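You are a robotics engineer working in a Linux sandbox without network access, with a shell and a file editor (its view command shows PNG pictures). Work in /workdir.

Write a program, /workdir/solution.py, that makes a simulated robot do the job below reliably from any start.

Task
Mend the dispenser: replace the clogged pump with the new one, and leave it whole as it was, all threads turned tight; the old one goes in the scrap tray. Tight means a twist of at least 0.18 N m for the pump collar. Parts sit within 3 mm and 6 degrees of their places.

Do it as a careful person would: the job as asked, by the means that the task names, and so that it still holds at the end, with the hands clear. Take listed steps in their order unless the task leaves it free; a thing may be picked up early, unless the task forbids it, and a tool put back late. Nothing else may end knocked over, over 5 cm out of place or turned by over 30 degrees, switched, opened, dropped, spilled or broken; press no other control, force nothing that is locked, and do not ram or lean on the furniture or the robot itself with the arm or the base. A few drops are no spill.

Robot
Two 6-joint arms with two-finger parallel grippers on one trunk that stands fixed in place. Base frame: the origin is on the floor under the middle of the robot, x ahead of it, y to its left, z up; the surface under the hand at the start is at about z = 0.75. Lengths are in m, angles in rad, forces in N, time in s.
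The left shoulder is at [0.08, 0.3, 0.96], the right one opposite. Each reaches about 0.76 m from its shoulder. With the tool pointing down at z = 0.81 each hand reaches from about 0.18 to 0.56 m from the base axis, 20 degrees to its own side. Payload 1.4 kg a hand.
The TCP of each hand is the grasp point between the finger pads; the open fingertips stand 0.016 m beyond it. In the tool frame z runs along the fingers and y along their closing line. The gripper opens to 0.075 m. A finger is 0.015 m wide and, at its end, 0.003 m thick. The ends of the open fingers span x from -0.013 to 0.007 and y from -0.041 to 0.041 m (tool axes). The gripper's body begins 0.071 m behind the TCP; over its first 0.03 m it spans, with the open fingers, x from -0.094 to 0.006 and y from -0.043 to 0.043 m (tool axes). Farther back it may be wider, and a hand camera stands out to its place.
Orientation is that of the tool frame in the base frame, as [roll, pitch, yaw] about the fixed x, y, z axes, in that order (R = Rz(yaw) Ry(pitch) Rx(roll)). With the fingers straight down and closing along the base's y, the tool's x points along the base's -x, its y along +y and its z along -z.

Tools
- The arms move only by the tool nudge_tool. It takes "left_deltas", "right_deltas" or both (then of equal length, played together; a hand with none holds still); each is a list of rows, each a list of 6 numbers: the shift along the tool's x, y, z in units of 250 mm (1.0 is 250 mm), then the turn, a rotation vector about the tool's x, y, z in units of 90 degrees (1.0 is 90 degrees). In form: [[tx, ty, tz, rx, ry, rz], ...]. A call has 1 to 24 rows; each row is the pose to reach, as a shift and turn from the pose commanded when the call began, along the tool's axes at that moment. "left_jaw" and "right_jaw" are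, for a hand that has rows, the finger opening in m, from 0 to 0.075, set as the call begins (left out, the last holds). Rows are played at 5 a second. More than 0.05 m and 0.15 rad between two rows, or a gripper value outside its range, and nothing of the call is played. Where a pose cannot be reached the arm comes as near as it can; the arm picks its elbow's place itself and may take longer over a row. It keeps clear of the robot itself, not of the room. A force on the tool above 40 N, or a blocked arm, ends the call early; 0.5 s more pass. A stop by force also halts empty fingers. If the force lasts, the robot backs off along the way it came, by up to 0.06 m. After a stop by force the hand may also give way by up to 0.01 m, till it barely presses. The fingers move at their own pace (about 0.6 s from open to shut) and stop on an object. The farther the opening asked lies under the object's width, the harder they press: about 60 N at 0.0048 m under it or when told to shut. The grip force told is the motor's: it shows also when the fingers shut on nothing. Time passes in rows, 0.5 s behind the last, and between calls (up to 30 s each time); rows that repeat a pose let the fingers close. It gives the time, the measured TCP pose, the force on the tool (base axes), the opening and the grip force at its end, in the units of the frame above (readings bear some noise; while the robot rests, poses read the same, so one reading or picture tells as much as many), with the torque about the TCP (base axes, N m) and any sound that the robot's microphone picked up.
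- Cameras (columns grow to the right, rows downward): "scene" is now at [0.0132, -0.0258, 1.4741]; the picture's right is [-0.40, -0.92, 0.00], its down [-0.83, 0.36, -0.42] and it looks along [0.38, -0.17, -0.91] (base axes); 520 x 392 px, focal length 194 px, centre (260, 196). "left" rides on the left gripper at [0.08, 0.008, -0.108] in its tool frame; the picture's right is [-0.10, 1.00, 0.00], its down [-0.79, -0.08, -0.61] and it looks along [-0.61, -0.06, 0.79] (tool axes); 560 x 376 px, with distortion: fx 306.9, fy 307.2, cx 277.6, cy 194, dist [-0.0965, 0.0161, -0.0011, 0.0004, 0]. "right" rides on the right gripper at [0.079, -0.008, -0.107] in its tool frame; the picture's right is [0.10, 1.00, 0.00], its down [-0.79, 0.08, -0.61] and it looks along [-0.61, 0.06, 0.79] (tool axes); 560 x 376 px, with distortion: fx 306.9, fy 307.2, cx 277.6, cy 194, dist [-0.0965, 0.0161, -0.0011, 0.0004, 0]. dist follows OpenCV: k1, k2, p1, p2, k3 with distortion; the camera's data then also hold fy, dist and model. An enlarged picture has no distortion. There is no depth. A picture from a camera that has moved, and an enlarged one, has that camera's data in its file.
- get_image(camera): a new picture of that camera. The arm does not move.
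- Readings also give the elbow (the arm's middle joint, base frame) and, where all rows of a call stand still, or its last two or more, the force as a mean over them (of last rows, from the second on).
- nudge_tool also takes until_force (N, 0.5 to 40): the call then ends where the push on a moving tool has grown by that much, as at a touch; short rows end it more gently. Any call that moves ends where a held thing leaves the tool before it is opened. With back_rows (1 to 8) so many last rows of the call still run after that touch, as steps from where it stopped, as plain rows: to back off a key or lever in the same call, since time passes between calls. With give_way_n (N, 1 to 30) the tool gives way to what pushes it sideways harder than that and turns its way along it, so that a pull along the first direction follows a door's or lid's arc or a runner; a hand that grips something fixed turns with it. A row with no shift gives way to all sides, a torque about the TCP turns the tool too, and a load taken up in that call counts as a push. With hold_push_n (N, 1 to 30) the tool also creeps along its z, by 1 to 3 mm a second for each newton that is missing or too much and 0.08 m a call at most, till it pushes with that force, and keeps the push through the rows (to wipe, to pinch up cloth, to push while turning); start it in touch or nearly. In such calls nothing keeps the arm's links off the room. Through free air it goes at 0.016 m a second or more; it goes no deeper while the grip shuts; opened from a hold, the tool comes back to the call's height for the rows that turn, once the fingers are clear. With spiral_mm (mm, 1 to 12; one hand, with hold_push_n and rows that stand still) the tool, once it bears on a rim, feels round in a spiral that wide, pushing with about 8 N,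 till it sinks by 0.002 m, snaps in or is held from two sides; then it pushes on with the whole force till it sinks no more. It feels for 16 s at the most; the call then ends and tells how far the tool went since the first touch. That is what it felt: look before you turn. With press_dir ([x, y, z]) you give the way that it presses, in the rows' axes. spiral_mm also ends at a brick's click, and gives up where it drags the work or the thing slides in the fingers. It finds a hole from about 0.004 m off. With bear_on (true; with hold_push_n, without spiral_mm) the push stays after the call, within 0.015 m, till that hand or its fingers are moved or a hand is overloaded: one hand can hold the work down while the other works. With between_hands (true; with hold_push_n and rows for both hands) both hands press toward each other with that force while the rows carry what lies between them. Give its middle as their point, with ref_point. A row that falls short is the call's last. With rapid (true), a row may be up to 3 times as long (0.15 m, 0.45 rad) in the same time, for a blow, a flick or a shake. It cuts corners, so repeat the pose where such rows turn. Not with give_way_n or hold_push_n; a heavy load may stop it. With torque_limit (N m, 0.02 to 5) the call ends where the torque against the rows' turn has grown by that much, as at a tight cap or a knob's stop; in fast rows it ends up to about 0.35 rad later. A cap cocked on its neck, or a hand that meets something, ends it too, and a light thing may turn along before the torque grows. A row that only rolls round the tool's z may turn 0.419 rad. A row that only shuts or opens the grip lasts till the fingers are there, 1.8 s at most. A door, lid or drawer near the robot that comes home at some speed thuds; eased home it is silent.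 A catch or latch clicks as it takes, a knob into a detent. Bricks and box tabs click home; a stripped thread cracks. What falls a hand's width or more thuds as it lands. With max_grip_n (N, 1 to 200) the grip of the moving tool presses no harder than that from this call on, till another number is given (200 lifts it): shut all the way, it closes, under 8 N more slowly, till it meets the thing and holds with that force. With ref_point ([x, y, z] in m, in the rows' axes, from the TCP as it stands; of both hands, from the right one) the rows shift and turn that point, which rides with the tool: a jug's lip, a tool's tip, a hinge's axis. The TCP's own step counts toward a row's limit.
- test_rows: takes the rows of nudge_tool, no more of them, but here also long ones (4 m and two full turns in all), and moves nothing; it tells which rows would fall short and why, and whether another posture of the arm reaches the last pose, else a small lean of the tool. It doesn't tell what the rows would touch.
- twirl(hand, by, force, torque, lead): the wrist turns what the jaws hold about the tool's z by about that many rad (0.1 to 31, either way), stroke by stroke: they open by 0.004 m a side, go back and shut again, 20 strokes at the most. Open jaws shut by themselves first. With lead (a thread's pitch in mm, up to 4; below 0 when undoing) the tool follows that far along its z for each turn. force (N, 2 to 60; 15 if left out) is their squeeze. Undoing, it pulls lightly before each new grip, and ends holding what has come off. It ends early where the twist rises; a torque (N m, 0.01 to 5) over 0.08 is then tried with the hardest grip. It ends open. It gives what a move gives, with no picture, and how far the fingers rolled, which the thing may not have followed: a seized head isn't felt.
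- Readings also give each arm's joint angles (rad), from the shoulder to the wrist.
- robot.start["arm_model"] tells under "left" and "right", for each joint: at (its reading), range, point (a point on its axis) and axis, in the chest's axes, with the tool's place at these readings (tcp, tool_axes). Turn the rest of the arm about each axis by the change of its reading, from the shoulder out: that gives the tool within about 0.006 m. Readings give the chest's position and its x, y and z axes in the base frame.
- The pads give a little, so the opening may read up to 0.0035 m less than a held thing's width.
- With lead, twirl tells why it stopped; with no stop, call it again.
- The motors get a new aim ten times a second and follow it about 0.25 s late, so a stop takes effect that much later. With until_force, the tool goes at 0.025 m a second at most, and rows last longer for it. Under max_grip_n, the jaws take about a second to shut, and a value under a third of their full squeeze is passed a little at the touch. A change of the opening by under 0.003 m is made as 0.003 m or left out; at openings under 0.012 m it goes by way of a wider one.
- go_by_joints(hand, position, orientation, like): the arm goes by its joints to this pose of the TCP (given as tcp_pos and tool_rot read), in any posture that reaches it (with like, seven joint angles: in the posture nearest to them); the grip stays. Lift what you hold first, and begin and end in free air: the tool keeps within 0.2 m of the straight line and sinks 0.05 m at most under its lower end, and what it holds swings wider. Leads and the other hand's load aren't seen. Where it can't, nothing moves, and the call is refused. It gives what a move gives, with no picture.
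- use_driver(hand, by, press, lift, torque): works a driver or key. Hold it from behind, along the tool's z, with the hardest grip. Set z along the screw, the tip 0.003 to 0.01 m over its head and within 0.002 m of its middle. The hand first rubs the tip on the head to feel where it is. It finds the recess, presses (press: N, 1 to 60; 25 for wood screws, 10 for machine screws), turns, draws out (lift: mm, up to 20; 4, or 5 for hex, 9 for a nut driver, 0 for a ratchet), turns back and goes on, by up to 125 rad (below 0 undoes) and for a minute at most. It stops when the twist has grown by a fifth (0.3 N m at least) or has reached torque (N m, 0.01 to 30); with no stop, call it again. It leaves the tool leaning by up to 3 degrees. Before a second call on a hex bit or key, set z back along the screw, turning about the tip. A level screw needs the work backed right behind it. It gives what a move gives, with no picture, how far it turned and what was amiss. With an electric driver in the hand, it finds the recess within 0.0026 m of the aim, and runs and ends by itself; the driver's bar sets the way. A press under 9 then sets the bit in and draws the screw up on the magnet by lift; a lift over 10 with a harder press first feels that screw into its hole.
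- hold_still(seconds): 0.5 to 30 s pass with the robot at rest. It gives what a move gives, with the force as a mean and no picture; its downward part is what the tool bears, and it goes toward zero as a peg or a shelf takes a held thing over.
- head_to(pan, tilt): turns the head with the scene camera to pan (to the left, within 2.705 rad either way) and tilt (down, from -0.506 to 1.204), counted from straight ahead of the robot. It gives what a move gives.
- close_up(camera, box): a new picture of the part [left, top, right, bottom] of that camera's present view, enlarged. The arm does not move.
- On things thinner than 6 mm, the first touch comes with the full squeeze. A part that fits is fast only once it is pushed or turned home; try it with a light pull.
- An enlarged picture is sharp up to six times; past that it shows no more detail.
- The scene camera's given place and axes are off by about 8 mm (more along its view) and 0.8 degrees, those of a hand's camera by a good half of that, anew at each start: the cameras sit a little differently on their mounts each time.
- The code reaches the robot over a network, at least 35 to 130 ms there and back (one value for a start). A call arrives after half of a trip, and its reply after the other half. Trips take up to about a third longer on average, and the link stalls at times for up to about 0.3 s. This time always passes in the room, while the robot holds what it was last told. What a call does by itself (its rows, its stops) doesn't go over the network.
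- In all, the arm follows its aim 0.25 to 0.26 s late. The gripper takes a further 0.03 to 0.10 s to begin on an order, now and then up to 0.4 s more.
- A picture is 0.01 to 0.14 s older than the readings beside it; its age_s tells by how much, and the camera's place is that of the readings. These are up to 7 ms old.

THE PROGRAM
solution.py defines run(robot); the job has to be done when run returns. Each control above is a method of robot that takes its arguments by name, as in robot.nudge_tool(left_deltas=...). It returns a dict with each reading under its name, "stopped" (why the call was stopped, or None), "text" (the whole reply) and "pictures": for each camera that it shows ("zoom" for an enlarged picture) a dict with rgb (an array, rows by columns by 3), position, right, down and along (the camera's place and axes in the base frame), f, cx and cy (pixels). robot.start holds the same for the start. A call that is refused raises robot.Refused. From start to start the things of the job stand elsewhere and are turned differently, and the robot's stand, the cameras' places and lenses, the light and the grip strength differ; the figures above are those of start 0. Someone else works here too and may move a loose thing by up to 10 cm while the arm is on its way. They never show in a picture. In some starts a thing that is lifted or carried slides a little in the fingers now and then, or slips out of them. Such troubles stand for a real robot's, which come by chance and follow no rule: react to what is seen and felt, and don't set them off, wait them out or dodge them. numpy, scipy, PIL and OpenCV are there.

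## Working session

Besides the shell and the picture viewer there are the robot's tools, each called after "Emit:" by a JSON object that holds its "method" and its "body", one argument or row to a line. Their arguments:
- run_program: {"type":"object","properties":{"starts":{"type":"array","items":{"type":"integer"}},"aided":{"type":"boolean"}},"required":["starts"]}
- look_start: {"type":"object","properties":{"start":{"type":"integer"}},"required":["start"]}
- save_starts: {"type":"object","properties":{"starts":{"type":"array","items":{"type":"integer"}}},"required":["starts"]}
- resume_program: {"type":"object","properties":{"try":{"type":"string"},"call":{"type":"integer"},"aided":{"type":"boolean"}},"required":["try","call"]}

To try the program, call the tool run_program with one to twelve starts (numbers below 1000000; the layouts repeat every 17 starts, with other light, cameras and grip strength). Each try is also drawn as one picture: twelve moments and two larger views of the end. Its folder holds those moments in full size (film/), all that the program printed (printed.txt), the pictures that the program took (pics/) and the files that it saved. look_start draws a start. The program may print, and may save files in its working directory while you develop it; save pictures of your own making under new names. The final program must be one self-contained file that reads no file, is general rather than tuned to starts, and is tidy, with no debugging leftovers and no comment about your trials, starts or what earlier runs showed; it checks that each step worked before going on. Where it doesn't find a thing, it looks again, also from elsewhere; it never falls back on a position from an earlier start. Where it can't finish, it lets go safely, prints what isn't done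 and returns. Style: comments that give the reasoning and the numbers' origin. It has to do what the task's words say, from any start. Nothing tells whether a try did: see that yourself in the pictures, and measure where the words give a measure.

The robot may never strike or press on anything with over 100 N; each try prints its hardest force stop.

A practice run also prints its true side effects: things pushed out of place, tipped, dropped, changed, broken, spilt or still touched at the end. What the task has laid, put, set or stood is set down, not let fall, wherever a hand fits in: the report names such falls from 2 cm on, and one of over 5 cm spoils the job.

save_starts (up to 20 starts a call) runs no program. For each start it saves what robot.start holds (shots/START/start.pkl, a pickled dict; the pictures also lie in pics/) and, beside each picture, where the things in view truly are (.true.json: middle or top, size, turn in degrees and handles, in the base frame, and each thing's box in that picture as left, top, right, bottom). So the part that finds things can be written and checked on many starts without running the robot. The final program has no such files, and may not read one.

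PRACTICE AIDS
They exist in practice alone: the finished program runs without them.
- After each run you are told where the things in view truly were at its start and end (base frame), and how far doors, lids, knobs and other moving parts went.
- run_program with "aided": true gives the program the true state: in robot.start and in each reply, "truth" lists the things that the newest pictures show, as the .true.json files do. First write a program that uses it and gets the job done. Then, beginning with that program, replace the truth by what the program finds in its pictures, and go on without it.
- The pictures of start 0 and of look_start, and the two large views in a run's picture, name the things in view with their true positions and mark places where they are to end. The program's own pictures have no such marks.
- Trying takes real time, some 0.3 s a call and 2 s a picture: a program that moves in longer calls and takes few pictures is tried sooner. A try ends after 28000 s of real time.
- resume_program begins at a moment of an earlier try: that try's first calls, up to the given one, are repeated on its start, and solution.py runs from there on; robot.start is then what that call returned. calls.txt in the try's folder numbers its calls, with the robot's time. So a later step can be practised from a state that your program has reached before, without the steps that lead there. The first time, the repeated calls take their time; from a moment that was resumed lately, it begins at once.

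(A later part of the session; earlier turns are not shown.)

```bash
cd /workdir/dev; cat /tmp/touch.py | head -30; for s in 128 129 130 131 132 133 134 135 136 137 138 139; do echo "== $s"; PYTHONPATH=.:$PYTHONPATH python3 /tmp/touch.py 070_start$s 2>&1 | cut -c1-170 | head -8; done; grep ">>\|!!" ../runs/070_start133/log.txt | cut -c1-150 | tr '\n' ';'
```

```text
from L import *
import re
for run in sys.argv[1:]:
  for d in sorted(glob.glob(f'/workdir/runs/{run}*')):
    C=pickle.load(open(d+'/calls.pkl','rb')); steps=[(int(n),s) for s,n in re.findall(r'>> (.*?)\s*@(\d+)',open(d+'/log.txt').read())]; out={}
    for i,(name,kw,r) in enumerate(C,1):
        if name!='nudge_tool': continue
        h='right' if 'right_deltas' in kw else 'left'
        F,M=np.array(r[h+'_contact_force']),np.array(r[h+'_moment'])
        if (r[h+'_grip_force']<3 and (norm(F)>9 or norm(M)>.45)) or norm(M[:2])>.7:
            out.setdefault(([s for n,s in steps if n<i][-1:]or['-'])[0]+'/'+h[0]+('o' if r[h+'_grip_force']<3 else 'g'),[]).append((i,round(norm(F)),round(norm(M),1)))
    print(d[-12:],{k:(len(v),max(v,key=lambda x:x[2])) for k,v in out.items()})
== 128
070_start128 {}
== 129
070_start129 {}
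== 130
070_start130 {}
== 131
070_start131 {}
== 132
070_start132 {}
== 133
070_start133 {}
== 134
070_start134 {}
== 135
070_start135 {}
== 136
070_start136 {}
== 137
070_start137 {}
== 138
070_start138 {'unscrew/lg': (1, (151, 6, np.float64(0.7)))}
== 139
070_start139 {}
>> survey  @2 t2;>> locate scene scrap @7 t8;>> locate scene spares @10 t8;>> locate scene bottle @13 t8;>> take_off cover @19 t29;>> steady  @19 t29;>> carry_bottle  @19 t29;>> set_down left @33 t57;>> park left @92 t132;>> set_down left @92 t132;>> take_off head @107 t151;>> find_nozzle  @107 t151;>> park left @123 t168;>> set_down left @123 t168;>> take_off collar @139 t193;>> unscrew  @139 t193;>> park left @247 t361;>> set_down left @247 t361;>> scrap_old_pump  @262 t389;>> release  @263 t392;>> fetch old pump @267 t397;>> put_on new pump @306 t454;>> steady  @306 t454;>> fetch new pump @327 t480;>> way_on new pump @347 t500;>> sits_right new pump @388 t534;>> put_on collar @392 t534;>> fetch collar @392 t534;>> way_on collar @405 t549;>> screw_on  @440 t580;>> sits_right collar @576 t739;>> put_on head @580 t739;>> fetch head @580 t739;>> find_nozzle  @580 t739;>> withdraw  @586 t748;!! TROUBLE the head is not where it was [('fit', 1798), ('put_on', 2276), ('fetch', 2230), ('pick', 2188), ('take', 1584), ('must_see', 1326)];>> survey  @597 t772;>> locate scene head @606 t774;>> put_on head @607 t774;>> steady  @607 t774;>> fetch head @627 t800;>> find_nozzle  @627 t800;>> way_on head @642 t818;>> aim_nozzle  @666 t843;>> find_nozzle  @666 t843;>> find_nozzle  @684 t859;>> sits_right head @686 t859;>> put_on cover @690 t859;>> fetch cover @690 t859;>> way_on cover @703 t877;>> sits_right cover @737 t910;>> release  @742 t918;>> carry_bottle  @748 t934;>> withdraw  @766 t956;!! TROUBLE the left hand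 was stopped: stopped in row 7 (left hand): the held thing left the tool; the commanded pose is now the measured one [('carry_;>> survey  @775 t970;>> locate right bottle @784 t978;>> take_off cover @788 t988;>> steady  @788 t988;>> carry_bottle  @788 t988;>> set_down left @804 t1018;>> park left @866 t1095;>> set_down left @866 t1095;>> aim_nozzle  @881 t1114;>> find_nozzle  @881 t1114;>> put_on cover @884 t1118;>> fetch cover @884 t1118;>> way_on cover @899 t1132;>> sits_right cover @939 t1173;>> release  @944 t1179;>> carry_bottle  @950 t1194;>> set_down left @968 t1214;
```

View /workdir/runs/070_start133/film.png

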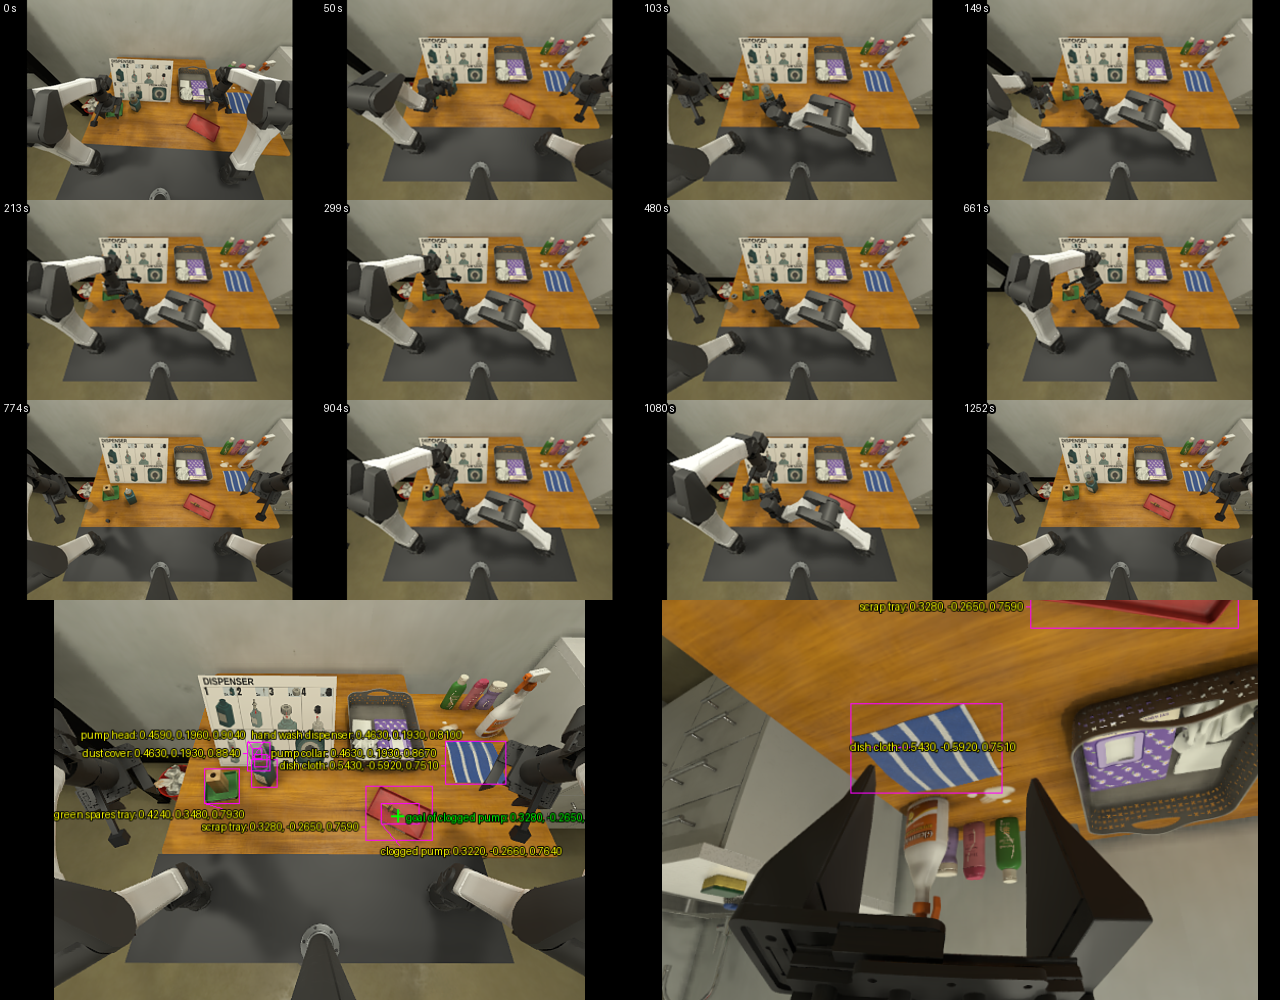

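```bash
cd /workdir; sed -n '26,186p' src/10_geometry.py; cat src/20_shapes.py | sed -n '1,36p;47,200p'; cat src/90_run.py
```

```text
class Trouble(Exception):
    """A step did not work and could not be made to."""


class NoRoom(Trouble):
    """None of the ways to do a step is free."""


# ---------------------------------------------------------------- geometry

def rotation(vector):
    return cv2.Rodrigues(np.asarray(vector, float))[0]


def rotation_vector(R):
    return Rotation.from_matrix(R).as_rotvec()


def frame(R=np.eye(3), p=(0, 0, 0)):
    T = np.eye(4)
    T[:3, :3], T[:3, 3] = R, p
    return T


def tip(angle):
    return frame(rotation([0, angle, 0]))


def shift(x=0.0, y=0.0, z=0.0):
    return frame(p=(x, y, z))


def spin(angle):
    return frame(rotation(angle * UP))


def twist(x):
    """The frame shifted by x[:3] and turned by the rotation vector x[3:]."""
    return frame(rotation(x[3:6]), x[:3])


def untwist(T):
    return np.r_[T[:3, 3], rotation_vector(T[:3, :3])]


def inv(T):
    return frame(T[:3, :3].T, -T[:3, :3].T @ T[:3, 3])


def apply(T, points):
    return np.asarray(points) @ T[:3, :3].T + T[:3, 3]


def norm(v):
    return np.linalg.norm(v, axis=-1)


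def wrap(angle, period=2 * np.pi):
    return (angle + period / 2) % period - period / 2


def square_up(M):
    """The rotation nearest to axes that were told with few digits."""
    u, _, vt = np.linalg.svd(M)
    return u @ vt


def toward(angle):
    return np.array([np.cos(angle), np.sin(angle), 0.0])


def bearing(v):
    return np.arctan2(v[1], v[0])


def yaw_of(T):
    return bearing(T[:3, 0])


def tilt_of(T):
    return np.arccos(np.clip(T[2, 2], -1, 1))


def standing(xy, yaw=0.0, z=TABLE_Z):
    return frame(rotation(yaw * UP), (xy[0], xy[1], z))


def tool(position, heading, lean=0.0, roll=0.0):
    """Fingers down, their tips then swung by `lean` toward `heading`, and by `roll` sideways.

    They close across the heading, and the camera is behind them."""
    return frame(rotation(heading * UP) @ rotation([roll, 0, 0]) @ rotation([0, np.pi - lean, 0]), position)


def angles_of(T):
    """The heading, lean and roll of a tool frame."""
    heading, roll, pitch = Rotation.from_matrix(T[:3, :3] * [-1, 1, -1]).as_euler("ZXY")
    return heading, -pitch, roll


def back(T, distance):
    """A tool frame drawn back along its fingers."""
    return T @ shift(z=-distance)


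class Chain:
    """One arm's six joints, from the model in robot.start."""

    JOINTS = [0, 1, 3, 4, 5, 6]  # the third of the seven that are told is fixed
    STIFFNESS = np.array([75, 75, 75, 10, 10, 10.0])  # N m / rad: the joints' torque over their lag

    def __init__(self, model, chest):
        pick = lambda key: np.array(model[key], float)[self.JOINTS]
        self.zero, self.limits = pick("at"), pick("range")
        self.points = pick("point") + chest
        self.axes = pick("axis") / norm(pick("axis"))[:, None]
        self.tcp = frame(square_up(np.array(model["tool_axes"]).T), np.array(model["tcp"]) + chest)
        self.base = self.points[0]

    def forward(self, q):
        """Tool frame, joint places and the Jacobian about the TCP."""
        T, points, axes = np.eye(4), [], []
        for point, axis, turn in zip(self.points, self.axes, q - self.zero):
            points.append(apply(T, point))
            axes.append(T[:3, :3] @ axis)
            R = rotation(axis * turn)
            T = T @ frame(R, point - R @ point)
        T, points, axes = T @ self.tcp, np.array(points), np.array(axes)
        return T, points, np.vstack([np.cross(axes, T[:3, 3] - points).T, axes.T])

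    def solve(self, goal, q=None):
        """Joint angles for a tool frame, and by how much (m) they miss it."""
        if q is None:  # begin with the shoulder facing the wrist and the wrist at the goal's lean
            swing = bearing(apply(goal, [-0.05, 0, -0.2]) - self.base)
            heading, lean, _ = angles_of(goal)
            turn = wrap(heading - swing)
            q = self.zero + [-swing, 0, 0, -lean * np.cos(turn), 0, turn * np.cos(lean)]
        lever = np.repeat([1, 0.2], 3)  # turns count at about the hand's length
        for _ in range(40):
            T, _, J = self.forward(q)
            miss = lever * np.r_[goal[:3, 3] - T[:3, 3], rotation_vector(goal[:3, :3] @ T[:3, :3].T)]
            J = lever[:, None] * J
            step = np.linalg.solve(J.T @ J + 1e-4 * np.eye(6), J.T @ miss)
            last, q = q, np.clip(q + step * min(1, 0.4 / (np.abs(step).max() + 1e-9)), *self.limits.T)
            if np.abs(q - last).max() < 5e-4:
                break
        return q, norm(miss)

    def ease(self, q, miss):
        """How far (rad) the joints stay from their ends, and the elbow from all but straight."""
        return min((q - self.limits[:, 0]).min(), (self.limits[:, 1] - q).min(), q[2] - 0.55) - 10 * miss

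    def softness(self, goal):
        """How far (m) the tool gives way up or down for each newton."""
        levers = self.forward(self.solve(goal)[0])[2][2]
        return levers @ (levers / self.STIFFNESS)

    def ahead(self, position):
        """The heading that points away from the shoulder: there the wrist's roll is at its middle."""


# ------------------------------------------------------------------ shapes
# Every thing is a few convex solids. Sizes are in mm, measured in enlarged
# pictures; z runs up from each thing's own foot.

class Solid:
    """The convex hull of some rings of points.

    colour: what its inside looks like (see likeness); creases: rings that show
    as an edge also within the outline; clear: it hides nothing; weight: how
    far its edges are trusted."""

    def __init__(self, rings, colour=None, creases=(), clear=False, weight=1.0):
        self.points = np.concatenate(rings)
        self.colour, self.clear, self.weight = colour, clear, weight
        ends = np.cumsum([0] + [len(r) for r in rings])
        self.loops = [np.arange(ends[k], ends[k + 1]) for k in creases]
        faces = ConvexHull(self.points).equations
        self.faces = faces[np.unique(faces.round(4), axis=0, return_index=True)[1]]
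        self.middle = self.points.mean(0)
        self.radius = norm(self.points - self.middle).max()
        # Points on and just under its skin, a centimetre apart, stand for it as an obstacle.
        low, high = self.points.min(0), self.points.max(0)
        grid = lattice(*[np.linspace(a, b, int((b - a) / 0.01) + 2) for a, b in zip(low, high)]).reshape(-1, 3)
        self.skin = np.vstack([self.points, grid[np.abs(self.outside(grid) + 3 * MM) < 4 * MM]])

    def outside(self, points):
        """About how far points lie outside of it."""
        return (points @ self.faces[:, :3].T + self.faces[:, 3]).max(1)

    def gap(self, T, points):
        """How near the points come to it when it lies at T, up to 5 cm."""
        near = points[norm(points - apply(T, self.middle)) < self.radius + 0.05]
        return self.outside(apply(inv(T), near)).min(initial=0.05)



def lattice(*axes):
    return np.stack(np.meshgrid(*axes, indexing="ij"), -1)


def ring(z, half_x, half_y, radius, n=8):
    """A level rectangle with rounded corners, or a circle."""
    if radius >= half_x:
        angle = (np.arange(4 * n) + 0.5) * np.pi / 2 / n
    else:
        angle = (np.linspace(0, np.pi / 2, n) + np.arange(4)[:, None] * np.pi / 2).ravel()
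    x = np.repeat([1, -1, -1, 1], n) * (half_x - radius) + radius * np.cos(angle)
    y = np.repeat([1, 1, -1, -1], n) * (half_y - radius) + radius * np.sin(angle)
    return np.c_[x, y, np.full(4 * n, z)] * MM


def lathe(*profile, x=0, **looks):
    """A round solid from (z, radius) pairs."""
    return Solid([ring(z, r, r, r, 10) + [x * MM, 0, 0] for z, r in profile], **looks)


def slab(*profile, **looks):
    """A solid from (z, half x, half y, corner radius) sections."""
    return Solid([ring(*section) for section in profile], **looks)


def box(xs, ys, zs, **looks):
    corners = [(xs[0], ys[0]), (xs[1], ys[0]), (xs[1], ys[1]), (xs[0], ys[1])]
    return Solid([np.array([(x, y, z) for x, y in corners]) * MM for z in zs], **looks)


def finger(side):
    """A finger as it shows, in the tool frame at zero opening: (z, inner y, outer y, back x)."""
    sections = ((16, 0, 3.05, -4.8), (-9.9, 0.58, 7.6, -27.5), (-48, 1.73, 23.5, -54), (-63, 2, 25, -80))
    rings = [np.array([(6, y0, z), (6, y1, z), (x, min(y1, y0 + 3), z), (x, y0, z)]) * [MM, side * MM, MM]
             for z, y0, y1, x in sections]
    return [Solid(rings[k:k + 2], "black") for k in range(3)]


def finger_bulk(side):
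    """A finger as it bumps into things: its hollow back counts as filled. (z, outer y, back x)."""
    return Solid([np.array([(6, 0, z), (6, y, z), (x, y, z), (x, 0, z)]) * [MM, side * MM, MM]
                  for z, y, x in ((16, 3, -5), (-50, 25, -90), (-63, 25, -90))])


FINGERS = {side: finger(side) for side in (-1, 1)}
FINGER_BULK = {side: finger_bulk(side) for side in (-1, 1)}
# The rack that the fingers ride on, the body with the wrist, and the camera.
PALM = [box((-94, 6), (-43, 43), (-85, -63)), lathe((-85, 30), (-140, 30), x=-44),
        box((67, 93), (-13, 13), (-121, -90))]
# The wrist's two motors, about the axis that the hand rolls on.
WRIST = [box((-82, 30), (-35, 35), (-200, -130)), box((-45, 35), (-60, 60), (-265, -200))]
ROLL_AXIS = shift(x=-0.044)
# Dip tube, body, flange, boss and stem.
PUMP = [lathe((0, 2.4), (62, 2.4)), lathe((62, 3.5), (70, 8.5), (100, 8.5)),
        lathe((100, 13.5), (103.2, 13.5), creases=[1]), lathe((103.2, 7), (113.4, 7), (115, 5.9)),
        lathe((115, 4.3), (134.4, 4.3), (136, 3.2))]
NOZZLE = Solid([ring(z, 3.6 - bevel, 5.85 - bevel, 1, 3) - [0, 13.85 * MM, 0]
                for z, bevel in ((13.9, 1), (14.9, 0), (19.2, 0), (20.2, 1))], creases=[2])
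SHAPES = {
    # Body, the ring that takes the cover, the neck and its mouth.
    "bottle": [slab((0, 27, 27, 8), (2, 29, 29, 10), (92.5, 29, 29, 10), (95, 27.7, 27.7, 13), colour="teal"),
               lathe((95, 23.8), (101.6, 23.8), (102.5, 22.8), weight=0.5),
               lathe((102, 14), (121, 14), weight=0.5), lathe((120.9, 10), (121.1, 10), weight=0.5)],
    "cover": [lathe((0, 27), (78, 27), clear=True, creases=[1], weight=0.6)],
    "head": [lathe((-0.4, 11.1), (20.4, 11.1), (22, 9.7), creases=[2]), NOZZLE],
    # Body, and the rims of its two holes.
    "collar": [lathe((0, 19), (19.5, 19), (21, 18.2), creases=[2], weight=0.6),
               *(lathe((z - 0.1, r), (z + 0.1, r), weight=0.6, clear=True) for z, r in ((21, 8), (0, 14.6)))],
    "old pump": PUMP,
    "new pump": PUMP,
    "spares": [slab((0, 51.4, 51.4, 8), (16, 55, 55, 9), colour="green"),
               box((-21.8, 21.8), (-21.8, 21.8), (3, 86), creases=[1], weight=0.4)],  # the block with the new pump
    "scrap": [slab((0, 91.7, 56.7, 8), (17, 95, 60, 10), (18, 94.5, 59.5, 10), colour="red", creases=[1],
                   clear=True)],
}
# Height (m) of each part's foot over the bottle's foot in the whole dispenser, and of the spare over its tray's.
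SEAT = {"old pump": 0.021, "new pump": 0.021, "collar": 0.107, "head": 0.143, "cover": 0.095}
SPARE_SEAT = 0.008
SCRAP_FLOOR = 0.004
PUMP_LYING = 83.6 * DEG  # from upright, when it lies on its flange and the end of its tube
PUMP_ON_RIM = 100 * DEG  # with its tube over a tray's rim
HEAD_ROLL = 23 * DEG  # on its side, the head rolls till its nozzle touches the table


def hand_bulk(T, opening):
    """(solid, frame) pairs of a hand."""
    return [(FINGER_BULK[side], T @ shift(y=side * opening / 2)) for side in (-1, 1)] + [(s, T) for s in PALM]


def wrist_bulk(T, q):
    return [(solid, T @ ROLL_AXIS @ spin(-q[-1])) for solid in WRIST]


def skin(bulk):
    return np.vstack([np.zeros((0, 3))] + [apply(T, solid.skin) for solid, T in bulk])


def behind(bulk, eye, points, margin):
    """Which points some (solid, frame) pairs hide from the eye, when grown by the margin."""
    return np.any([solid.hides(apply(inv(T), eye), apply(inv(T), points), -margin) for solid, T in bulk], 0)


def bulk_at(name, T):
    return [(solid, T) for solid in SHAPES[name]]


def waist(name):
    """The frame on a thing's axis, half way up."""
    return shift(z=max(solid.points[:, 2].max() for solid in SHAPES[name]) / 2)


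def resting(name, T):
    """The frame T raised or lowered so that the thing touches the table."""
    return shift(z=TABLE_Z - skin(bulk_at(name, T))[:, 2].min()) @ T


def tumbled(T):
    return tilt_of(T) > 45 * DEG


def rest_tilts(name):
    """The tilts in which a thing can rest on the table, the handiest first."""
    return [PUMP_LYING] if "pump" in name else [0.0] if name == "bottle" else [0.0, np.pi / 2, np.pi]


def lying_in_scrap(x, y, turn):
    """The frame, in the tray's, of a pump that lies with its middle over (x, y); that is 9 mm off the floor."""
    return shift(x, y, SCRAP_FLOOR + 0.009) @ spin(turn) @ tip(PUMP_LYING) @ inv(waist("old pump"))


def attitudes(name):
    """The ways in which a part can come to rest after a fall, each as a turned frame."""
    for tilt in rest_tilts(name) + [PUMP_ON_RIM] * ("pump" in name):
        lying = 0 < tilt < np.pi
        rolls = (HEAD_ROLL, np.pi - HEAD_ROLL) if lying and name == "head" else (0,)
        for heading in range(0, 360, 15 if "pump" in name else 30) if lying or name == "head" else (0,):
            yield from (spin(heading * DEG) @ tip(tilt) @ spin(roll) for roll in rolls)


def run(robot):
    Mender(robot).work()
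```

Emit:
{"method": "run_program", "body": {
  "starts": [140,141,142,143,144,145,146,147,148,149,150,151]
}}

```text
start 140: the program ran to its end; ended at 912 s after 736 calls; force stops 0; side effects: none; picture: runs/071_start140/film.png
truly, at the start (base frame, m): hand wash dispenser middle [0.5, 0.136, 0.81], turned -47.0 degrees; pump head middle [0.496, 0.133, 0.904], turned -47.0 degrees; pump collar middle [0.5, 0.136, 0.867], turned -47.0 degrees; dust cover middle [0.5, 0.136, 0.884], turned -47.0 degrees; clogged pump middle [0.5, 0.136, 0.839], turned -47.0 degrees; disp scrap top [0.452, -0.176, 0.754], turned -101.0 degrees; green spares tray middle [0.508, 0.401, 0.793], turned -125.0 degrees; scrap tray middle [0.452, -0.176, 0.759], turned -101.0 degrees; leaflet middle [0.724, 0.231, 0.883], turned -88.0 degrees; crumpled wet wipe middle [0.694, -0.176, 0.762], its own corners [[0.628, -0.137, 0.778], [0.66, -0.213, 0.753], [0.73, -0.23, 0.77], [0.719, -0.133, 0.753]], 54% lying open; fresh wet wipe middle [0.74, -0.291, 0.76], its own corners [[0.664, -0.272, 0.76], [0.665, -0.31, 0.76], [0.815, -0.31, 0.76], [0.814, -0.272, 0.76]], 65% lying open; pack of wet wipes middle [0.74, -0.292, 0.759]; plastic basket middle [0.773, -0.243, 0.788], turned -90.0 degrees; dish cloth middle [0.643, -0.592, 0.751], its own corners [[0.548, -0.493, 0.751], [0.543, -0.681, 0.751], [0.731, -0.688, 0.751], [0.737, -0.5, 0.751]], 100% lying open; folded wet wipe middle [0.808, -0.17, 0.755], its own corners [[0.775, -0.132, 0.753], [0.774, -0.132, 0.753], [0.775, -0.133, 0.754], [0.776, -0.132, 0.754]], 27% lying open
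truly, at the end (base frame, m): hand wash dispenser middle [0.507, 0.126, 0.81], turned -48.0 degrees; new pump middle [0.506, 0.127, 0.839], turned 105.0 degrees; pump head middle [0.503, 0.125, 0.904], turned -49.0 degrees; pump collar middle [0.507, 0.126, 0.867], turned 2.0 degrees; dust cover middle [0.507, 0.126, 0.884], turned -77.0 degrees; clogged pump middle [0.454, -0.179, 0.764], turned 60.0 degrees; disp scrap top [0.451, -0.177, 0.754], turned -100.0 degrees; green spares tray middle [0.508, 0.401, 0.793], turned -125.0 degrees; scrap tray middle [0.451, -0.177, 0.759], turned -100.0 degrees
truly, parts that move: foot talc flip lid turns from 0 (shut) to 150 (open) degrees: -0 at the start, -0 to -0 on the way, -0 at the end
the dispenser is mended

start 141: the program ran to its end; ended at 916 s after 722 calls; force stops 0; side effects: none; picture: runs/071_start141/film.png
truly, at the start (base frame, m): hand wash dispenser middle [0.435, 0.193, 0.81], turned -123.0 degrees; new pump middle [0.483, 0.355, 0.826], turned -76.0 degrees; pump head middle [0.432, 0.195, 0.904], turned -123.0 degrees; pump collar middle [0.435, 0.193, 0.867], turned -123.0 degrees; dust cover middle [0.435, 0.193, 0.884], turned -123.0 degrees; clogged pump middle [0.435, 0.193, 0.839], turned -123.0 degrees; disp scrap top [0.457, -0.265, 0.754], turned -91.0 degrees; green spares tray middle [0.483, 0.354, 0.793], turned -76.0 degrees; scrap tray middle [0.457, -0.265, 0.759], turned -91.0 degrees; crumpled wet wipe middle [0.644, -0.226, 0.762], its own corners [[0.578, -0.187, 0.778], [0.61, -0.263, 0.753], [0.68, -0.28, 0.77], [0.669, -0.183, 0.753]], 54% lying open; fresh wet wipe middle [0.69, -0.341, 0.76], its own corners [[0.614, -0.322, 0.76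], [0.615, -0.36, 0.76], [0.765, -0.36, 0.76], [0.764, -0.322, 0.76]], 65% lying open; pack of wet wipes middle [0.69, -0.342, 0.759]; leaflet middle [0.693, 0.123, 0.883], turned -87.0 degrees; plastic basket middle [0.723, -0.293, 0.788], turned -90.0 degrees; folded wet wipe middle [0.758, -0.22, 0.755], its own corners [[0.725, -0.182, 0.753], [0.724, -0.182, 0.753], [0.725, -0.183, 0.754], [0.726, -0.182, 0.754]], 27% lying open; dish cloth middle [0.593, -0.642, 0.751], its own corners [[0.498, -0.543, 0.751], [0.493, -0.731, 0.751], [0.681, -0.738, 0.751], [0.687, -0.55, 0.751]], 100% lying open
truly, at the end (base frame, m): hand wash dispenser middle [0.439, 0.186, 0.81], turned -124.0 degrees; new pump middle [0.44, 0.185, 0.839], turned -80.0 degrees; pump head middle [0.436, 0.188, 0.904], turned -122.0 degrees; pump collar middle [0.439, 0.186, 0.867], turned -92.0 degrees; dust cover middle [0.439, 0.186, 0.884], turned -128.0 degrees; clogged pump middle [0.451, -0.266, 0.764], turned -173.0 degrees; disp scrap top [0.457, -0.265, 0.754], turned -91.0 degrees; green spares tray middle [0.483, 0.354, 0.793], turned -76.0 degrees; scrap tray middle [0.457, -0.265, 0.759], turned -91.0 degrees
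the dispenser is mended

start 142: the program ran to its end; ended at 1014 s after 763 calls; force stops 0; side effects: none; picture: runs/071_start142/film.png
truly, at the start (base frame, m): hand wash dispenser middle [0.408, 0.053, 0.81], turned -99.0 degrees; new pump middle [0.451, 0.292, 0.826], turned -67.0 degrees; pump head middle [0.404, 0.054, 0.904], turned -99.0 degrees; pump collar middle [0.408, 0.053, 0.867], turned -99.0 degrees; dust cover middle [0.408, 0.053, 0.884], turned -99.0 degrees; disp scrap top [0.37, -0.369, 0.754], turned -59.0 degrees; green spares tray middle [0.451, 0.292, 0.793], turned -67.0 degrees; scrap tray middle [0.37, -0.369, 0.759], turned -59.0 degrees; crumpled wet wipe middle [0.644, -0.276, 0.762], its own corners [[0.578, -0.237, 0.778], [0.61, -0.313, 0.753], [0.68, -0.33, 0.77], [0.669, -0.233, 0.753]], 54% lying open; fresh wet wipe middle [0.69, -0.391, 0.76], its own corners [[0.614, -0.372, 0.76], [0.615, -0.41, 0.76], [0.765, -0.41, 0.76], [0.764, -0.372, 0.76]], 65% lying open; pack of wet wipes middle [0.69, -0.392, 0.759]; leaflet middle [0.678, 0.12, 0.883], turned -93.0 degrees; plastic basket middle [0.723, -0.343, 0.788], turned -90.0 degrees; folded wet wipe middle [0.758, -0.27, 0.755], its own corners [[0.725, -0.232, 0.753], [0.724, -0.232, 0.753], [0.725, -0.233, 0.754], [0.726, -0.232, 0.754]], 27% lying open
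truly, at the end (base frame, m): hand wash dispenser middle [0.412, 0.057, 0.81], turned -99.0 degrees; new pump middle [0.413, 0.056, 0.839], turned -138.0 degrees; pump head middle [0.408, 0.056, 0.904], turned -99.0 degrees; pump collar middle [0.412, 0.057, 0.867], turned -141.0 degrees; dust cover middle [0.412, 0.057, 0.884], turned -138.0 degrees; clogged pump middle [0.373, -0.367, 0.764], turned -156.0 degrees; disp scrap top [0.369, -0.369, 0.754], turned -59.0 degrees; scrap tray middle [0.369, -0.369, 0.759], turned -59.0 degrees; green spares tray middle [0.451, 0.292, 0.793], turned -67.0 degrees
the dispenser is mended

start 143: the program ran to its end; ended at 962 s after 740 calls; force stops 0; side effects: none; picture: runs/071_start143/film.png
truly, at the start (base frame, m): hand wash dispenser middle [0.3, 0.167, 0.81], turned -66.0 degrees; new pump middle [0.397, 0.393, 0.826], turned -59.0 degrees; pump head middle [0.296, 0.165, 0.904], turned -66.0 degrees; pump collar middle [0.3, 0.167, 0.867], turned -66.0 degrees; dust cover middle [0.3, 0.167, 0.884], turned -66.0 degrees; disp scrap top [0.347, -0.179, 0.754], turned -85.0 degrees; green spares tray middle [0.397, 0.393, 0.793], turned -59.0 degrees; scrap tray middle [0.347, -0.179, 0.759], turned -85.0 degrees; leaflet middle [0.648, 0.222, 0.883], turned -92.0 degrees; crumpled wet wipe middle [0.594, -0.176, 0.762], its own corners [[0.528, -0.137, 0.778], [0.56, -0.213, 0.753], [0.63, -0.23, 0.77], [0.619, -0.133, 0.753]], 54% lying open; fresh wet wipe middle [0.64, -0.291, 0.76], its own corners [[0.564, -0.272, 0.76], [0.565, -0.31, 0.76], [0.715, -0.31, 0.76], [0.714, -0.272, 0.76]], 65% lying open; pack of wet wipes middle [0.64, -0.292, 0.759]; plastic basket middle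 [0.673, -0.243, 0.788], turned -90.0 degrees; dish cloth middle [0.543, -0.592, 0.751], its own corners [[0.448, -0.493, 0.751], [0.443, -0.681, 0.751], [0.631, -0.688, 0.751], [0.637, -0.5, 0.751]], 100% lying open; folded wet wipe middle [0.708, -0.17, 0.755], its own corners [[0.675, -0.132, 0.753], [0.674, -0.132, 0.753], [0.675, -0.133, 0.754], [0.676, -0.132, 0.754]], 27% lying open; elbow rub bottle middle [0.801, 0.171, 0.815], turned -94.0 degrees
truly, at the end (base frame, m): hand wash dispenser middle [0.299, 0.167, 0.81], turned -66.0 degrees; new pump middle [0.299, 0.167, 0.839], turned -17.0 degrees; pump head middle [0.296, 0.165, 0.904], turned -65.0 degrees; pump collar middle [0.299, 0.167, 0.867], turned -96.0 degrees; dust cover middle [0.299, 0.167, 0.884], turned -70.0 degrees; clogged pump middle [0.356, -0.182, 0.764], turned -15.0 degrees; disp scrap top [0.347, -0.179, 0.754], turned -85.0 degrees; green spares tray middle [0.396, 0.393, 0.793], turned -59.0 degrees; scrap tray middle [0.347, -0.179, 0.759], turned -85.0 degrees; dish cloth middle [0.543, -0.592, 0.751], its own corners [[0.448, -0.493, 0.751], [0.443, -0.681, 0.751], [0.631, -0.688, 0.751], [0.637, -0.5, 0.751]], 100% lying open
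truly, parts that move: spray bottle trigger turns from 0 (shut) to 20 (open) degrees: -0 at the start, -0 to -0 on the way, -0 at the end
the dispenser is mended

start 144: the program ran to its end; ended at 959 s after 755 calls; force stops 0; side effects: none; picture: runs/071_start144/film.png
truly, at the start (base frame, m): hand wash dispenser middle [0.341, -0.074, 0.81], turned -81.0 degrees; new pump middle [0.409, 0.167, 0.826], turned -57.0 degrees; pump head middle [0.337, -0.074, 0.904], turned -81.0 degrees; pump collar middle [0.341, -0.074, 0.867], turned -81.0 degrees; dust cover middle [0.341, -0.074, 0.884], turned -81.0 degrees; disp scrap top [0.332, -0.357, 0.754], turned -88.0 degrees; scrap tray middle [0.332, -0.357, 0.759], turned -88.0 degrees; green spares tray middle [0.409, 0.167, 0.793], turned -57.0 degrees; crumpled wet wipe middle [0.594, -0.326, 0.762], its own corners [[0.528, -0.287, 0.778], [0.56, -0.363, 0.753], [0.63, -0.38, 0.77], [0.619, -0.283, 0.753]], 54% lying open; pack of wet wipes middle [0.64, -0.442, 0.759]; plastic basket middle [0.673, -0.393, 0.788], turned -90.0 degrees; leaflet middle [0.643, 0.093, 0.883], turned -84.0 degrees; folded wet wipe middle [0.708, -0.32, 0.755], its own corners [[0.675, -0.282, 0.753], [0.674, -0.282, 0.753], [0.675, -0.283, 0.754], [0.676, -0.282, 0.754]], 27% lying open
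truly, at the end (base frame, m): hand wash dispenser middle [0.343, -0.08, 0.81], turned -82.0 degrees; new pump middle [0.344, -0.08, 0.839], turned -161.0 degrees; pump head middle [0.34, -0.081, 0.904], turned -81.0 degrees; pump collar middle [0.343, -0.08, 0.867], turned -86.0 degrees; dust cover middle [0.343, -0.08, 0.884], turned -115.0 degrees; clogged pump middle [0.331, -0.356, 0.764], turned -179.0 degrees; disp scrap top [0.332, -0.357, 0.754], turned -88.0 degrees; scrap tray middle [0.332, -0.357, 0.759], turned -88.0 degrees; green spares tray middle [0.408, 0.167, 0.793], turned -57.0 degrees; crumpled wet wipe middle [0.594, -0.326, 0.762], its own corners [[0.528, -0.287, 0.778], [0.56, -0.363, 0.753], [0.63, -0.38, 0.77], [0.619, -0.283, 0.753]], 54% lying open; fresh wet wipe middle [0.64, -0.441, 0.76], its own corners [[0.564, -0.422, 0.76], [0.565, -0.46, 0.76], [0.715, -0.46, 0.76], [0.714, -0.422, 0.76]], 65% lying open; pack of wet wipes middle [0.64, -0.442, 0.759]
the dispenser is mended

start 145: the program ran to its end; ended at 1006 s after 772 calls; force stops 0; side effects: none; picture: runs/071_start145/film.png
truly, at the start (base frame, m): hand wash dispenser middle [0.505, 0.114, 0.81], turned -49.0 degrees; new pump middle [0.553, 0.345, 0.826], turned -94.0 degrees; pump head middle [0.502, 0.112, 0.904], turned -49.0 degrees; pump collar middle [0.505, 0.114, 0.867], turned -49.0 degrees; dust cover middle [0.505, 0.114, 0.884], turned -49.0 degrees; clogged pump middle [0.505, 0.114, 0.839], turned -49.0 degrees; disp scrap top [0.493, -0.332, 0.754], turned -81.0 degrees; scrap tray middle [0.493, -0.332, 0.759], turned -81.0 degrees; green spares tray middle [0.553, 0.345, 0.793], turned -94.0 degrees; leaflet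 middle [0.762, 0.21, 0.883], turned -89.0 degrees; crumpled wet wipe middle [0.744, -0.226, 0.762], its own corners [[0.678, -0.187, 0.778], [0.71, -0.263, 0.753], [0.78, -0.28, 0.77], [0.769, -0.183, 0.753]], 54% lying open; fresh wet wipe middle [0.79, -0.341, 0.76], its own corners [[0.714, -0.322, 0.76], [0.715, -0.36, 0.76], [0.865, -0.36, 0.76], [0.864, -0.322, 0.76]], 65% lying open; pack of wet wipes middle [0.79, -0.342, 0.759]; plastic basket middle [0.823, -0.293, 0.788], turned -90.0 degrees
truly, at the end (base frame, m): hand wash dispenser middle [0.506, 0.108, 0.81], turned -50.0 degrees; new pump middle [0.505, 0.109, 0.839], turned 95.0 degrees; pump head middle [0.502, 0.107, 0.904], turned -51.0 degrees; pump collar middle [0.506, 0.108, 0.867], turned -26.0 degrees; dust cover middle [0.506, 0.108, 0.884], turned -67.0 degrees; clogged pump middle [0.487, -0.334, 0.764], turned 1.0 degrees; disp scrap top [0.493, -0.332, 0.754], turned -81.0 degrees; scrap tray middle [0.493, -0.332, 0.759], turned -81.0 degrees; green spares tray middle [0.553, 0.345, 0.793], turned -94.0 degrees
the dispenser is mended

start 146: the program ran to its end; ended at 988 s after 802 calls; force stops 0; side effects: none; picture: runs/071_start146/film.png
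truly, at the start (base frame, m): hand wash dispenser middle [0.462, 0.227, 0.81], turned -67.0 degrees; new pump middle [0.579, 0.306, 0.826], turned -84.0 degrees; pump head middle [0.458, 0.225, 0.904], turned -67.0 degrees; pump collar middle [0.462, 0.227, 0.867], turned -67.0 degrees; dust cover middle [0.462, 0.227, 0.884], turned -67.0 degrees; clogged pump middle [0.462, 0.227, 0.839], turned -67.0 degrees; disp scrap top [0.465, -0.294, 0.754], turned -64.0 degrees; scrap tray middle [0.465, -0.294, 0.759], turned -64.0 degrees; green spares tray middle [0.579, 0.306, 0.793], turned -84.0 degrees; crumpled wet wipe middle [0.694, -0.176, 0.762], its own corners [[0.628, -0.137, 0.778], [0.66, -0.213, 0.753], [0.73, -0.23, 0.77], [0.719, -0.133, 0.753]], 54% lying open; fresh wet wipe middle [0.74, -0.291, 0.76], its own corners [[0.664, -0.272, 0.76], [0.665, -0.31, 0.76], [0.815, -0.31, 0.76], [0.814, -0.272, 0.76]], 65% lying open; pack of wet wipes middle [0.74, -0.292, 0.759]; plastic basket middle [0.773, -0.243, 0.788], turned -90.0 degrees; dish cloth middle [0.643, -0.592, 0.751], its own corners [[0.548, -0.493, 0.751], [0.543, -0.681, 0.751], [0.731, -0.688, 0.751], [0.737, -0.5, 0.751]], 100% lying open; folded wet wipe middle [0.808, -0.17, 0.755], its own corners [[0.775, -0.132, 0.753], [0.774, -0.132, 0.753], [0.775, -0.133, 0.754], [0.776, -0.132, 0.754]], 27% lying open
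truly, at the end (base frame, m): hand wash dispenser middle [0.466, 0.234, 0.81], turned -67.0 degrees; new pump middle [0.467, 0.233, 0.839], turned 178.0 degrees; pump head middle [0.463, 0.231, 0.904], turned -67.0 degrees; pump collar middle [0.466, 0.234, 0.867], turned -59.0 degrees; dust cover middle [0.466, 0.234, 0.884], turned -82.0 degrees; clogged pump middle [0.467, -0.299, 0.764], turned -8.0 degrees; disp scrap top [0.465, -0.294, 0.754], turned -64.0 degrees; scrap tray middle [0.465, -0.294, 0.759], turned -64.0 degrees; green spares tray middle [0.579, 0.306, 0.793], turned -84.0 degrees
the cover is not where it was; looking again
the dispenser is mended

start 147: the program ran to its end; ended at 921 s after 765 calls; force stops 0; side effects: none; picture: runs/071_start147/film.png
truly, at the start (base frame, m): hand wash dispenser middle [0.531, 0.244, 0.81], turned -48.0 degrees; pump head middle [0.528, 0.241, 0.904], turned -48.0 degrees; pump collar middle [0.531, 0.244, 0.867], turned -48.0 degrees; dust cover middle [0.531, 0.244, 0.884], turned -48.0 degrees; clogged pump middle [0.531, 0.244, 0.839], turned -48.0 degrees; disp scrap top [0.415, -0.298, 0.754], turned -118.0 degrees; scrap tray middle [0.415, -0.298, 0.759], turned -118.0 degrees; green spares tray middle [0.5, 0.4, 0.793], turned -96.0 degrees; crumpled wet wipe middle [0.644, -0.176, 0.762], its own corners [[0.578, -0.137, 0.778], [0.61, -0.213, 0.753], [0.68, -0.23, 0.77], [0.669, -0.133, 0.753]], 54% lying open; fresh wet wipe middle [0.69, -0.291, 0.76], its own corners [[0.614, -0.272, 0.76], [0.615, -0.31, 0.76], [0.765, -0.31, 0.76], [0.764, -0.272, 0.76]], 65% lying open; pack of wet wipes middle [0.69, -0.292, 0.759]; leaflet middle [0.701, 0.131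, 0.883], turned -93.0 degrees; plastic basket middle [0.723, -0.243, 0.788], turned -90.0 degrees; dish cloth middle [0.593, -0.592, 0.751], its own corners [[0.498, -0.493, 0.751], [0.493, -0.681, 0.751], [0.681, -0.688, 0.751], [0.687, -0.5, 0.751]], 100% lying open; folded wet wipe middle [0.758, -0.17, 0.755], its own corners [[0.725, -0.132, 0.753], [0.724, -0.132, 0.753], [0.725, -0.133, 0.754], [0.726, -0.132, 0.754]], 27% lying open
truly, at the end (base frame, m): hand wash dispenser middle [0.547, 0.241, 0.81], turned -49.0 degrees; new pump middle [0.548, 0.241, 0.839], turned -130.0 degrees; pump head middle [0.544, 0.238, 0.904], turned -50.0 degrees; pump collar middle [0.547, 0.241, 0.867], turned -33.0 degrees; dust cover middle [0.547, 0.241, 0.884], turned -65.0 degrees; clogged pump middle [0.414, -0.3, 0.764], turned -17.0 degrees; disp scrap top [0.415, -0.298, 0.754], turned -118.0 degrees; scrap tray middle [0.415, -0.298, 0.759], turned -118.0 degrees; green spares tray middle [0.499, 0.4, 0.793], turned -96.0 degrees; dish cloth middle [0.593, -0.592, 0.751], its own corners [[0.498, -0.493, 0.751], [0.493, -0.681, 0.751], [0.681, -0.688, 0.751], [0.687, -0.5, 0.751]], 100% lying open
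the dispenser is mended

start 148: the program ran to its end; ended at 1008 s after 773 calls; force stops 0; side effects: none; picture: runs/071_start148/film.png
truly, at the start (base frame, m): hand wash dispenser middle [0.417, -0.098, 0.81], turned -54.0 degrees; new pump middle [0.393, 0.188, 0.826], turned -77.0 degrees; pump head middle [0.413, -0.101, 0.904], turned -54.0 degrees; pump collar middle [0.417, -0.098, 0.867], turned -54.0 degrees; dust cover middle [0.417, -0.098, 0.884], turned -54.0 degrees; clogged pump middle [0.417, -0.098, 0.839], turned -54.0 degrees; disp scrap top [0.377, -0.457, 0.754], turned -99.0 degrees; green spares tray middle [0.393, 0.188, 0.793], turned -77.0 degrees; scrap tray middle [0.377, -0.457, 0.759], turned -99.0 degrees; crumpled wet wipe middle [0.594, -0.326, 0.762], its own corners [[0.528, -0.287, 0.778], [0.56, -0.363, 0.753], [0.63, -0.38, 0.77], [0.619, -0.283, 0.753]], 54% lying open; fresh wet wipe middle [0.64, -0.441, 0.76], its own corners [[0.564, -0.422, 0.76], [0.565, -0.46, 0.76], [0.715, -0.46, 0.76], [0.714, -0.422, 0.76]], 65% lying open; pack of wet wipes middle [0.64, -0.442, 0.759]; plastic basket middle [0.673, -0.393, 0.788], turned -90.0 degrees; folded wet wipe middle [0.708, -0.32, 0.755], its own corners [[0.675, -0.282, 0.753], [0.674, -0.282, 0.753], [0.675, -0.283, 0.754], [0.676, -0.282, 0.754]], 27% lying open; leaflet middle [0.646, 0.023, 0.883], turned -90.0 degrees
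truly, at the end (base frame, m): hand wash dispenser middle [0.426, -0.104, 0.81], turned -55.0 degrees; new pump middle [0.427, -0.103, 0.839], turned -90.0 degrees; pump head middle [0.424, -0.106, 0.904], turned -55.0 degrees; pump collar middle [0.426, -0.104, 0.867], turned -50.0 degrees; dust cover middle [0.426, -0.104, 0.884], turned -87.0 degrees; clogged pump middle [0.382, -0.454, 0.764], turned 171.0 degrees; disp scrap top [0.377, -0.457, 0.754], turned -99.0 degrees; scrap tray middle [0.377, -0.457, 0.759], turned -99.0 degrees; green spares tray middle [0.393, 0.189, 0.793], turned -77.0 degrees; crumpled wet wipe middle [0.594, -0.326, 0.762], its own corners [[0.528, -0.287, 0.778], [0.56, -0.363, 0.753], [0.63, -0.38, 0.77], [0.619, -0.283, 0.753]], 54% lying open
truly, parts that move: spray bottle trigger turns from 0 (shut) to 20 (open) degrees: -0 at the start, -0 to -0 on the way, -0 at the end
the dispenser is mended

start 149: the program ran to its end; ended at 967 s after 715 calls; force stops 0; side effects: none; picture: runs/071_start149/film.png
truly, at the start (base frame, m): hand wash dispenser middle [0.489, 0.082, 0.81], turned -160.0 degrees; new pump middle [0.491, 0.288, 0.826], turned -67.0 degrees; pump head middle [0.488, 0.086, 0.904], turned -160.0 degrees; pump collar middle [0.489, 0.082, 0.867], turned -160.0 degrees; dust cover middle [0.489, 0.082, 0.884], turned -160.0 degrees; clogged pump middle [0.489, 0.082, 0.839], turned -160.0 degrees; disp scrap top [0.371, -0.328, 0.754], turned -84.0 degrees; scrap tray middle [0.371, -0.328, 0.759], turned -84.0 degrees; green spares tray middle [0.491, 0.288, 0.793], turned -67.0 degrees; crumpled wet wipe middle [0.644, -0.276, 0.762], its own corners [[0.578, -0.237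, 0.778], [0.61, -0.313, 0.753], [0.68, -0.33, 0.77], [0.669, -0.233, 0.753]], 54% lying open; fresh wet wipe middle [0.69, -0.391, 0.76], its own corners [[0.614, -0.372, 0.76], [0.615, -0.41, 0.76], [0.765, -0.41, 0.76], [0.764, -0.372, 0.76]], 65% lying open; pack of wet wipes middle [0.69, -0.392, 0.759]; plastic basket middle [0.723, -0.343, 0.788], turned -90.0 degrees; folded wet wipe middle [0.758, -0.27, 0.755], its own corners [[0.725, -0.232, 0.753], [0.724, -0.232, 0.753], [0.725, -0.233, 0.754], [0.726, -0.232, 0.754]], 27% lying open; leaflet middle [0.709, 0.031, 0.883], turned -91.0 degrees
truly, at the end (base frame, m): hand wash dispenser middle [0.491, 0.073, 0.81], turned -162.0 degrees; new pump middle [0.49, 0.073, 0.839], turned -111.0 degrees; pump head middle [0.489, 0.077, 0.904], turned -161.0 degrees; pump collar middle [0.491, 0.073, 0.867], turned -123.0 degrees; dust cover middle [0.491, 0.073, 0.884], turned 167.0 degrees; clogged pump middle [0.372, -0.327, 0.764], turned 35.0 degrees; disp scrap top [0.371, -0.328, 0.754], turned -84.0 degrees; scrap tray middle [0.371, -0.328, 0.759], turned -84.0 degrees; green spares tray middle [0.489, 0.288, 0.793], turned -67.0 degrees
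the dispenser is mended

start 150: the program ran to its end; ended at 1211 s after 999 calls; force stops 0; side effects: none; picture: runs/071_start150/film.png
truly, at the start (base frame, m): hand wash dispenser middle [0.451, 0.198, 0.81], turned -114.0 degrees; new pump middle [0.425, 0.348, 0.826], turned -80.0 degrees; pump head middle [0.447, 0.2, 0.904], turned -114.0 degrees; pump collar middle [0.451, 0.198, 0.867], turned -114.0 degrees; dust cover middle [0.451, 0.198, 0.884], turned -114.0 degrees; disp scrap top [0.33, -0.266, 0.754], turned -120.0 degrees; scrap tray middle [0.33, -0.266, 0.759], turned -120.0 degrees; green spares tray middle [0.425, 0.348, 0.793], turned -80.0 degrees; crumpled wet wipe middle [0.594, -0.176, 0.762], its own corners [[0.528, -0.137, 0.778], [0.56, -0.213, 0.753], [0.63, -0.23, 0.77], [0.619, -0.133, 0.753]], 54% lying open; fresh wet wipe middle [0.64, -0.291, 0.76], its own corners [[0.564, -0.272, 0.76], [0.565, -0.31, 0.76], [0.715, -0.31, 0.76], [0.714, -0.272, 0.76]], 65% lying open; pack of wet wipes middle [0.64, -0.292, 0.759]; plastic basket middle [0.673, -0.243, 0.788], turned -90.0 degrees; leaflet middle [0.611, 0.161, 0.883], turned -90.0 degrees; dish cloth middle [0.543, -0.592, 0.751], its own corners [[0.448, -0.493, 0.751], [0.443, -0.681, 0.751], [0.631, -0.688, 0.751], [0.637, -0.5, 0.751]], 100% lying open; folded wet wipe middle [0.708, -0.17, 0.755], its own corners [[0.675, -0.132, 0.753], [0.674, -0.132, 0.753], [0.675, -0.133, 0.754], [0.676, -0.132, 0.754]], 27% lying open
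truly, at the end (base frame, m): hand wash dispenser middle [0.466, 0.192, 0.81], turned -114.0 degrees; new pump middle [0.467, 0.193, 0.839], turned -74.0 degrees; pump head middle [0.463, 0.194, 0.904], turned -112.0 degrees; pump collar middle [0.466, 0.192, 0.867], turned -130.0 degrees; dust cover middle [0.466, 0.192, 0.884], turned -165.0 degrees; clogged pump middle [0.326, -0.269, 0.764], turned 160.0 degrees; disp scrap top [0.329, -0.266, 0.754], turned -120.0 degrees; green spares tray middle [0.424, 0.348, 0.793], turned -80.0 degrees; scrap tray middle [0.329, -0.266, 0.759], turned -120.0 degrees; dish cloth middle [0.543, -0.592, 0.751], its own corners [[0.448, -0.493, 0.751], [0.443, -0.681, 0.751], [0.631, -0.688, 0.751], [0.637, -0.5, 0.751]], 100% lying open
truly, parts that move: spray bottle trigger turns from 0 (shut) to 20 (open) degrees: -0 at the start, -0 to -0 on the way, -0 at the end
the bottle slipped out of the left hand; looking again
the dispenser is mended

start 151: the program ran to its end; ended at 999 s after 832 calls; force stops 0; side effects: none; picture: runs/071_start151/film.png
truly, at the start (base frame, m): hand wash dispenser middle [0.394, 0.18, 0.81], turned -31.0 degrees; new pump middle [0.465, 0.445, 0.826], turned -74.0 degrees; pump head middle [0.392, 0.176, 0.904], turned -31.0 degrees; pump collar middle [0.394, 0.18, 0.867], turned -31.0 degrees; dust cover middle [0.394, 0.18, 0.884], turned -31.0 degrees; clogged pump middle [0.394, 0.18, 0.839], turned -31.0 degrees; disp scrap top [0.43, -0.233, 0.754], turned -79.0 degrees; scrap tray middle [0.43, -0.233, 0.759], turned -79.0 degrees; green spares tray middle [0.465, 0.445, 0.793], turned -74.0 degrees; leaflet middle [0.68, 0.179, 0.883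], turned -86.0 degrees; fresh wet wipe middle [0.69, -0.241, 0.76], its own corners [[0.614, -0.222, 0.76], [0.615, -0.26, 0.76], [0.765, -0.26, 0.76], [0.764, -0.222, 0.76]], 65% lying open; pack of wet wipes middle [0.69, -0.242, 0.759]; crumpled wet wipe middle [0.644, -0.126, 0.762], its own corners [[0.578, -0.087, 0.778], [0.61, -0.163, 0.753], [0.68, -0.18, 0.77], [0.669, -0.083, 0.753]], 54% lying open; dish cloth middle [0.593, -0.542, 0.751], its own corners [[0.498, -0.443, 0.751], [0.493, -0.631, 0.751], [0.681, -0.638, 0.751], [0.687, -0.45, 0.751]], 100% lying open; plastic basket middle [0.723, -0.193, 0.788], turned -90.0 degrees; folded wet wipe middle [0.758, -0.12, 0.755], its own corners [[0.725, -0.082, 0.753], [0.724, -0.082, 0.753], [0.725, -0.083, 0.754], [0.726, -0.082, 0.754]], 27% lying open
truly, at the end (base frame, m): hand wash dispenser middle [0.398, 0.179, 0.81], turned -34.0 degrees; new pump middle [0.398, 0.179, 0.839], turned -91.0 degrees; pump head middle [0.396, 0.175, 0.904], turned -33.0 degrees; pump collar middle [0.398, 0.179, 0.867], turned -46.0 degrees; dust cover middle [0.398, 0.179, 0.884], turned -62.0 degrees; clogged pump middle [0.43, -0.238, 0.764], turned -8.0 degrees; disp scrap top [0.43, -0.234, 0.754], turned -79.0 degrees; green spares tray middle [0.465, 0.444, 0.793], turned -74.0 degrees; scrap tray middle [0.43, -0.234, 0.759], turned -79.0 degrees; dish cloth middle [0.593, -0.542, 0.751], its own corners [[0.498, -0.443, 0.751], [0.493, -0.631, 0.751], [0.681, -0.638, 0.751], [0.687, -0.45, 0.751]], 100% lying open
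truly, parts that move: spray bottle trigger turns from 0 (shut) to 20 (open) degrees: -0 at the start, -0 to -0 on the way, -0 at the end
the head does not sit right; looking again
the dispenser is mended
```

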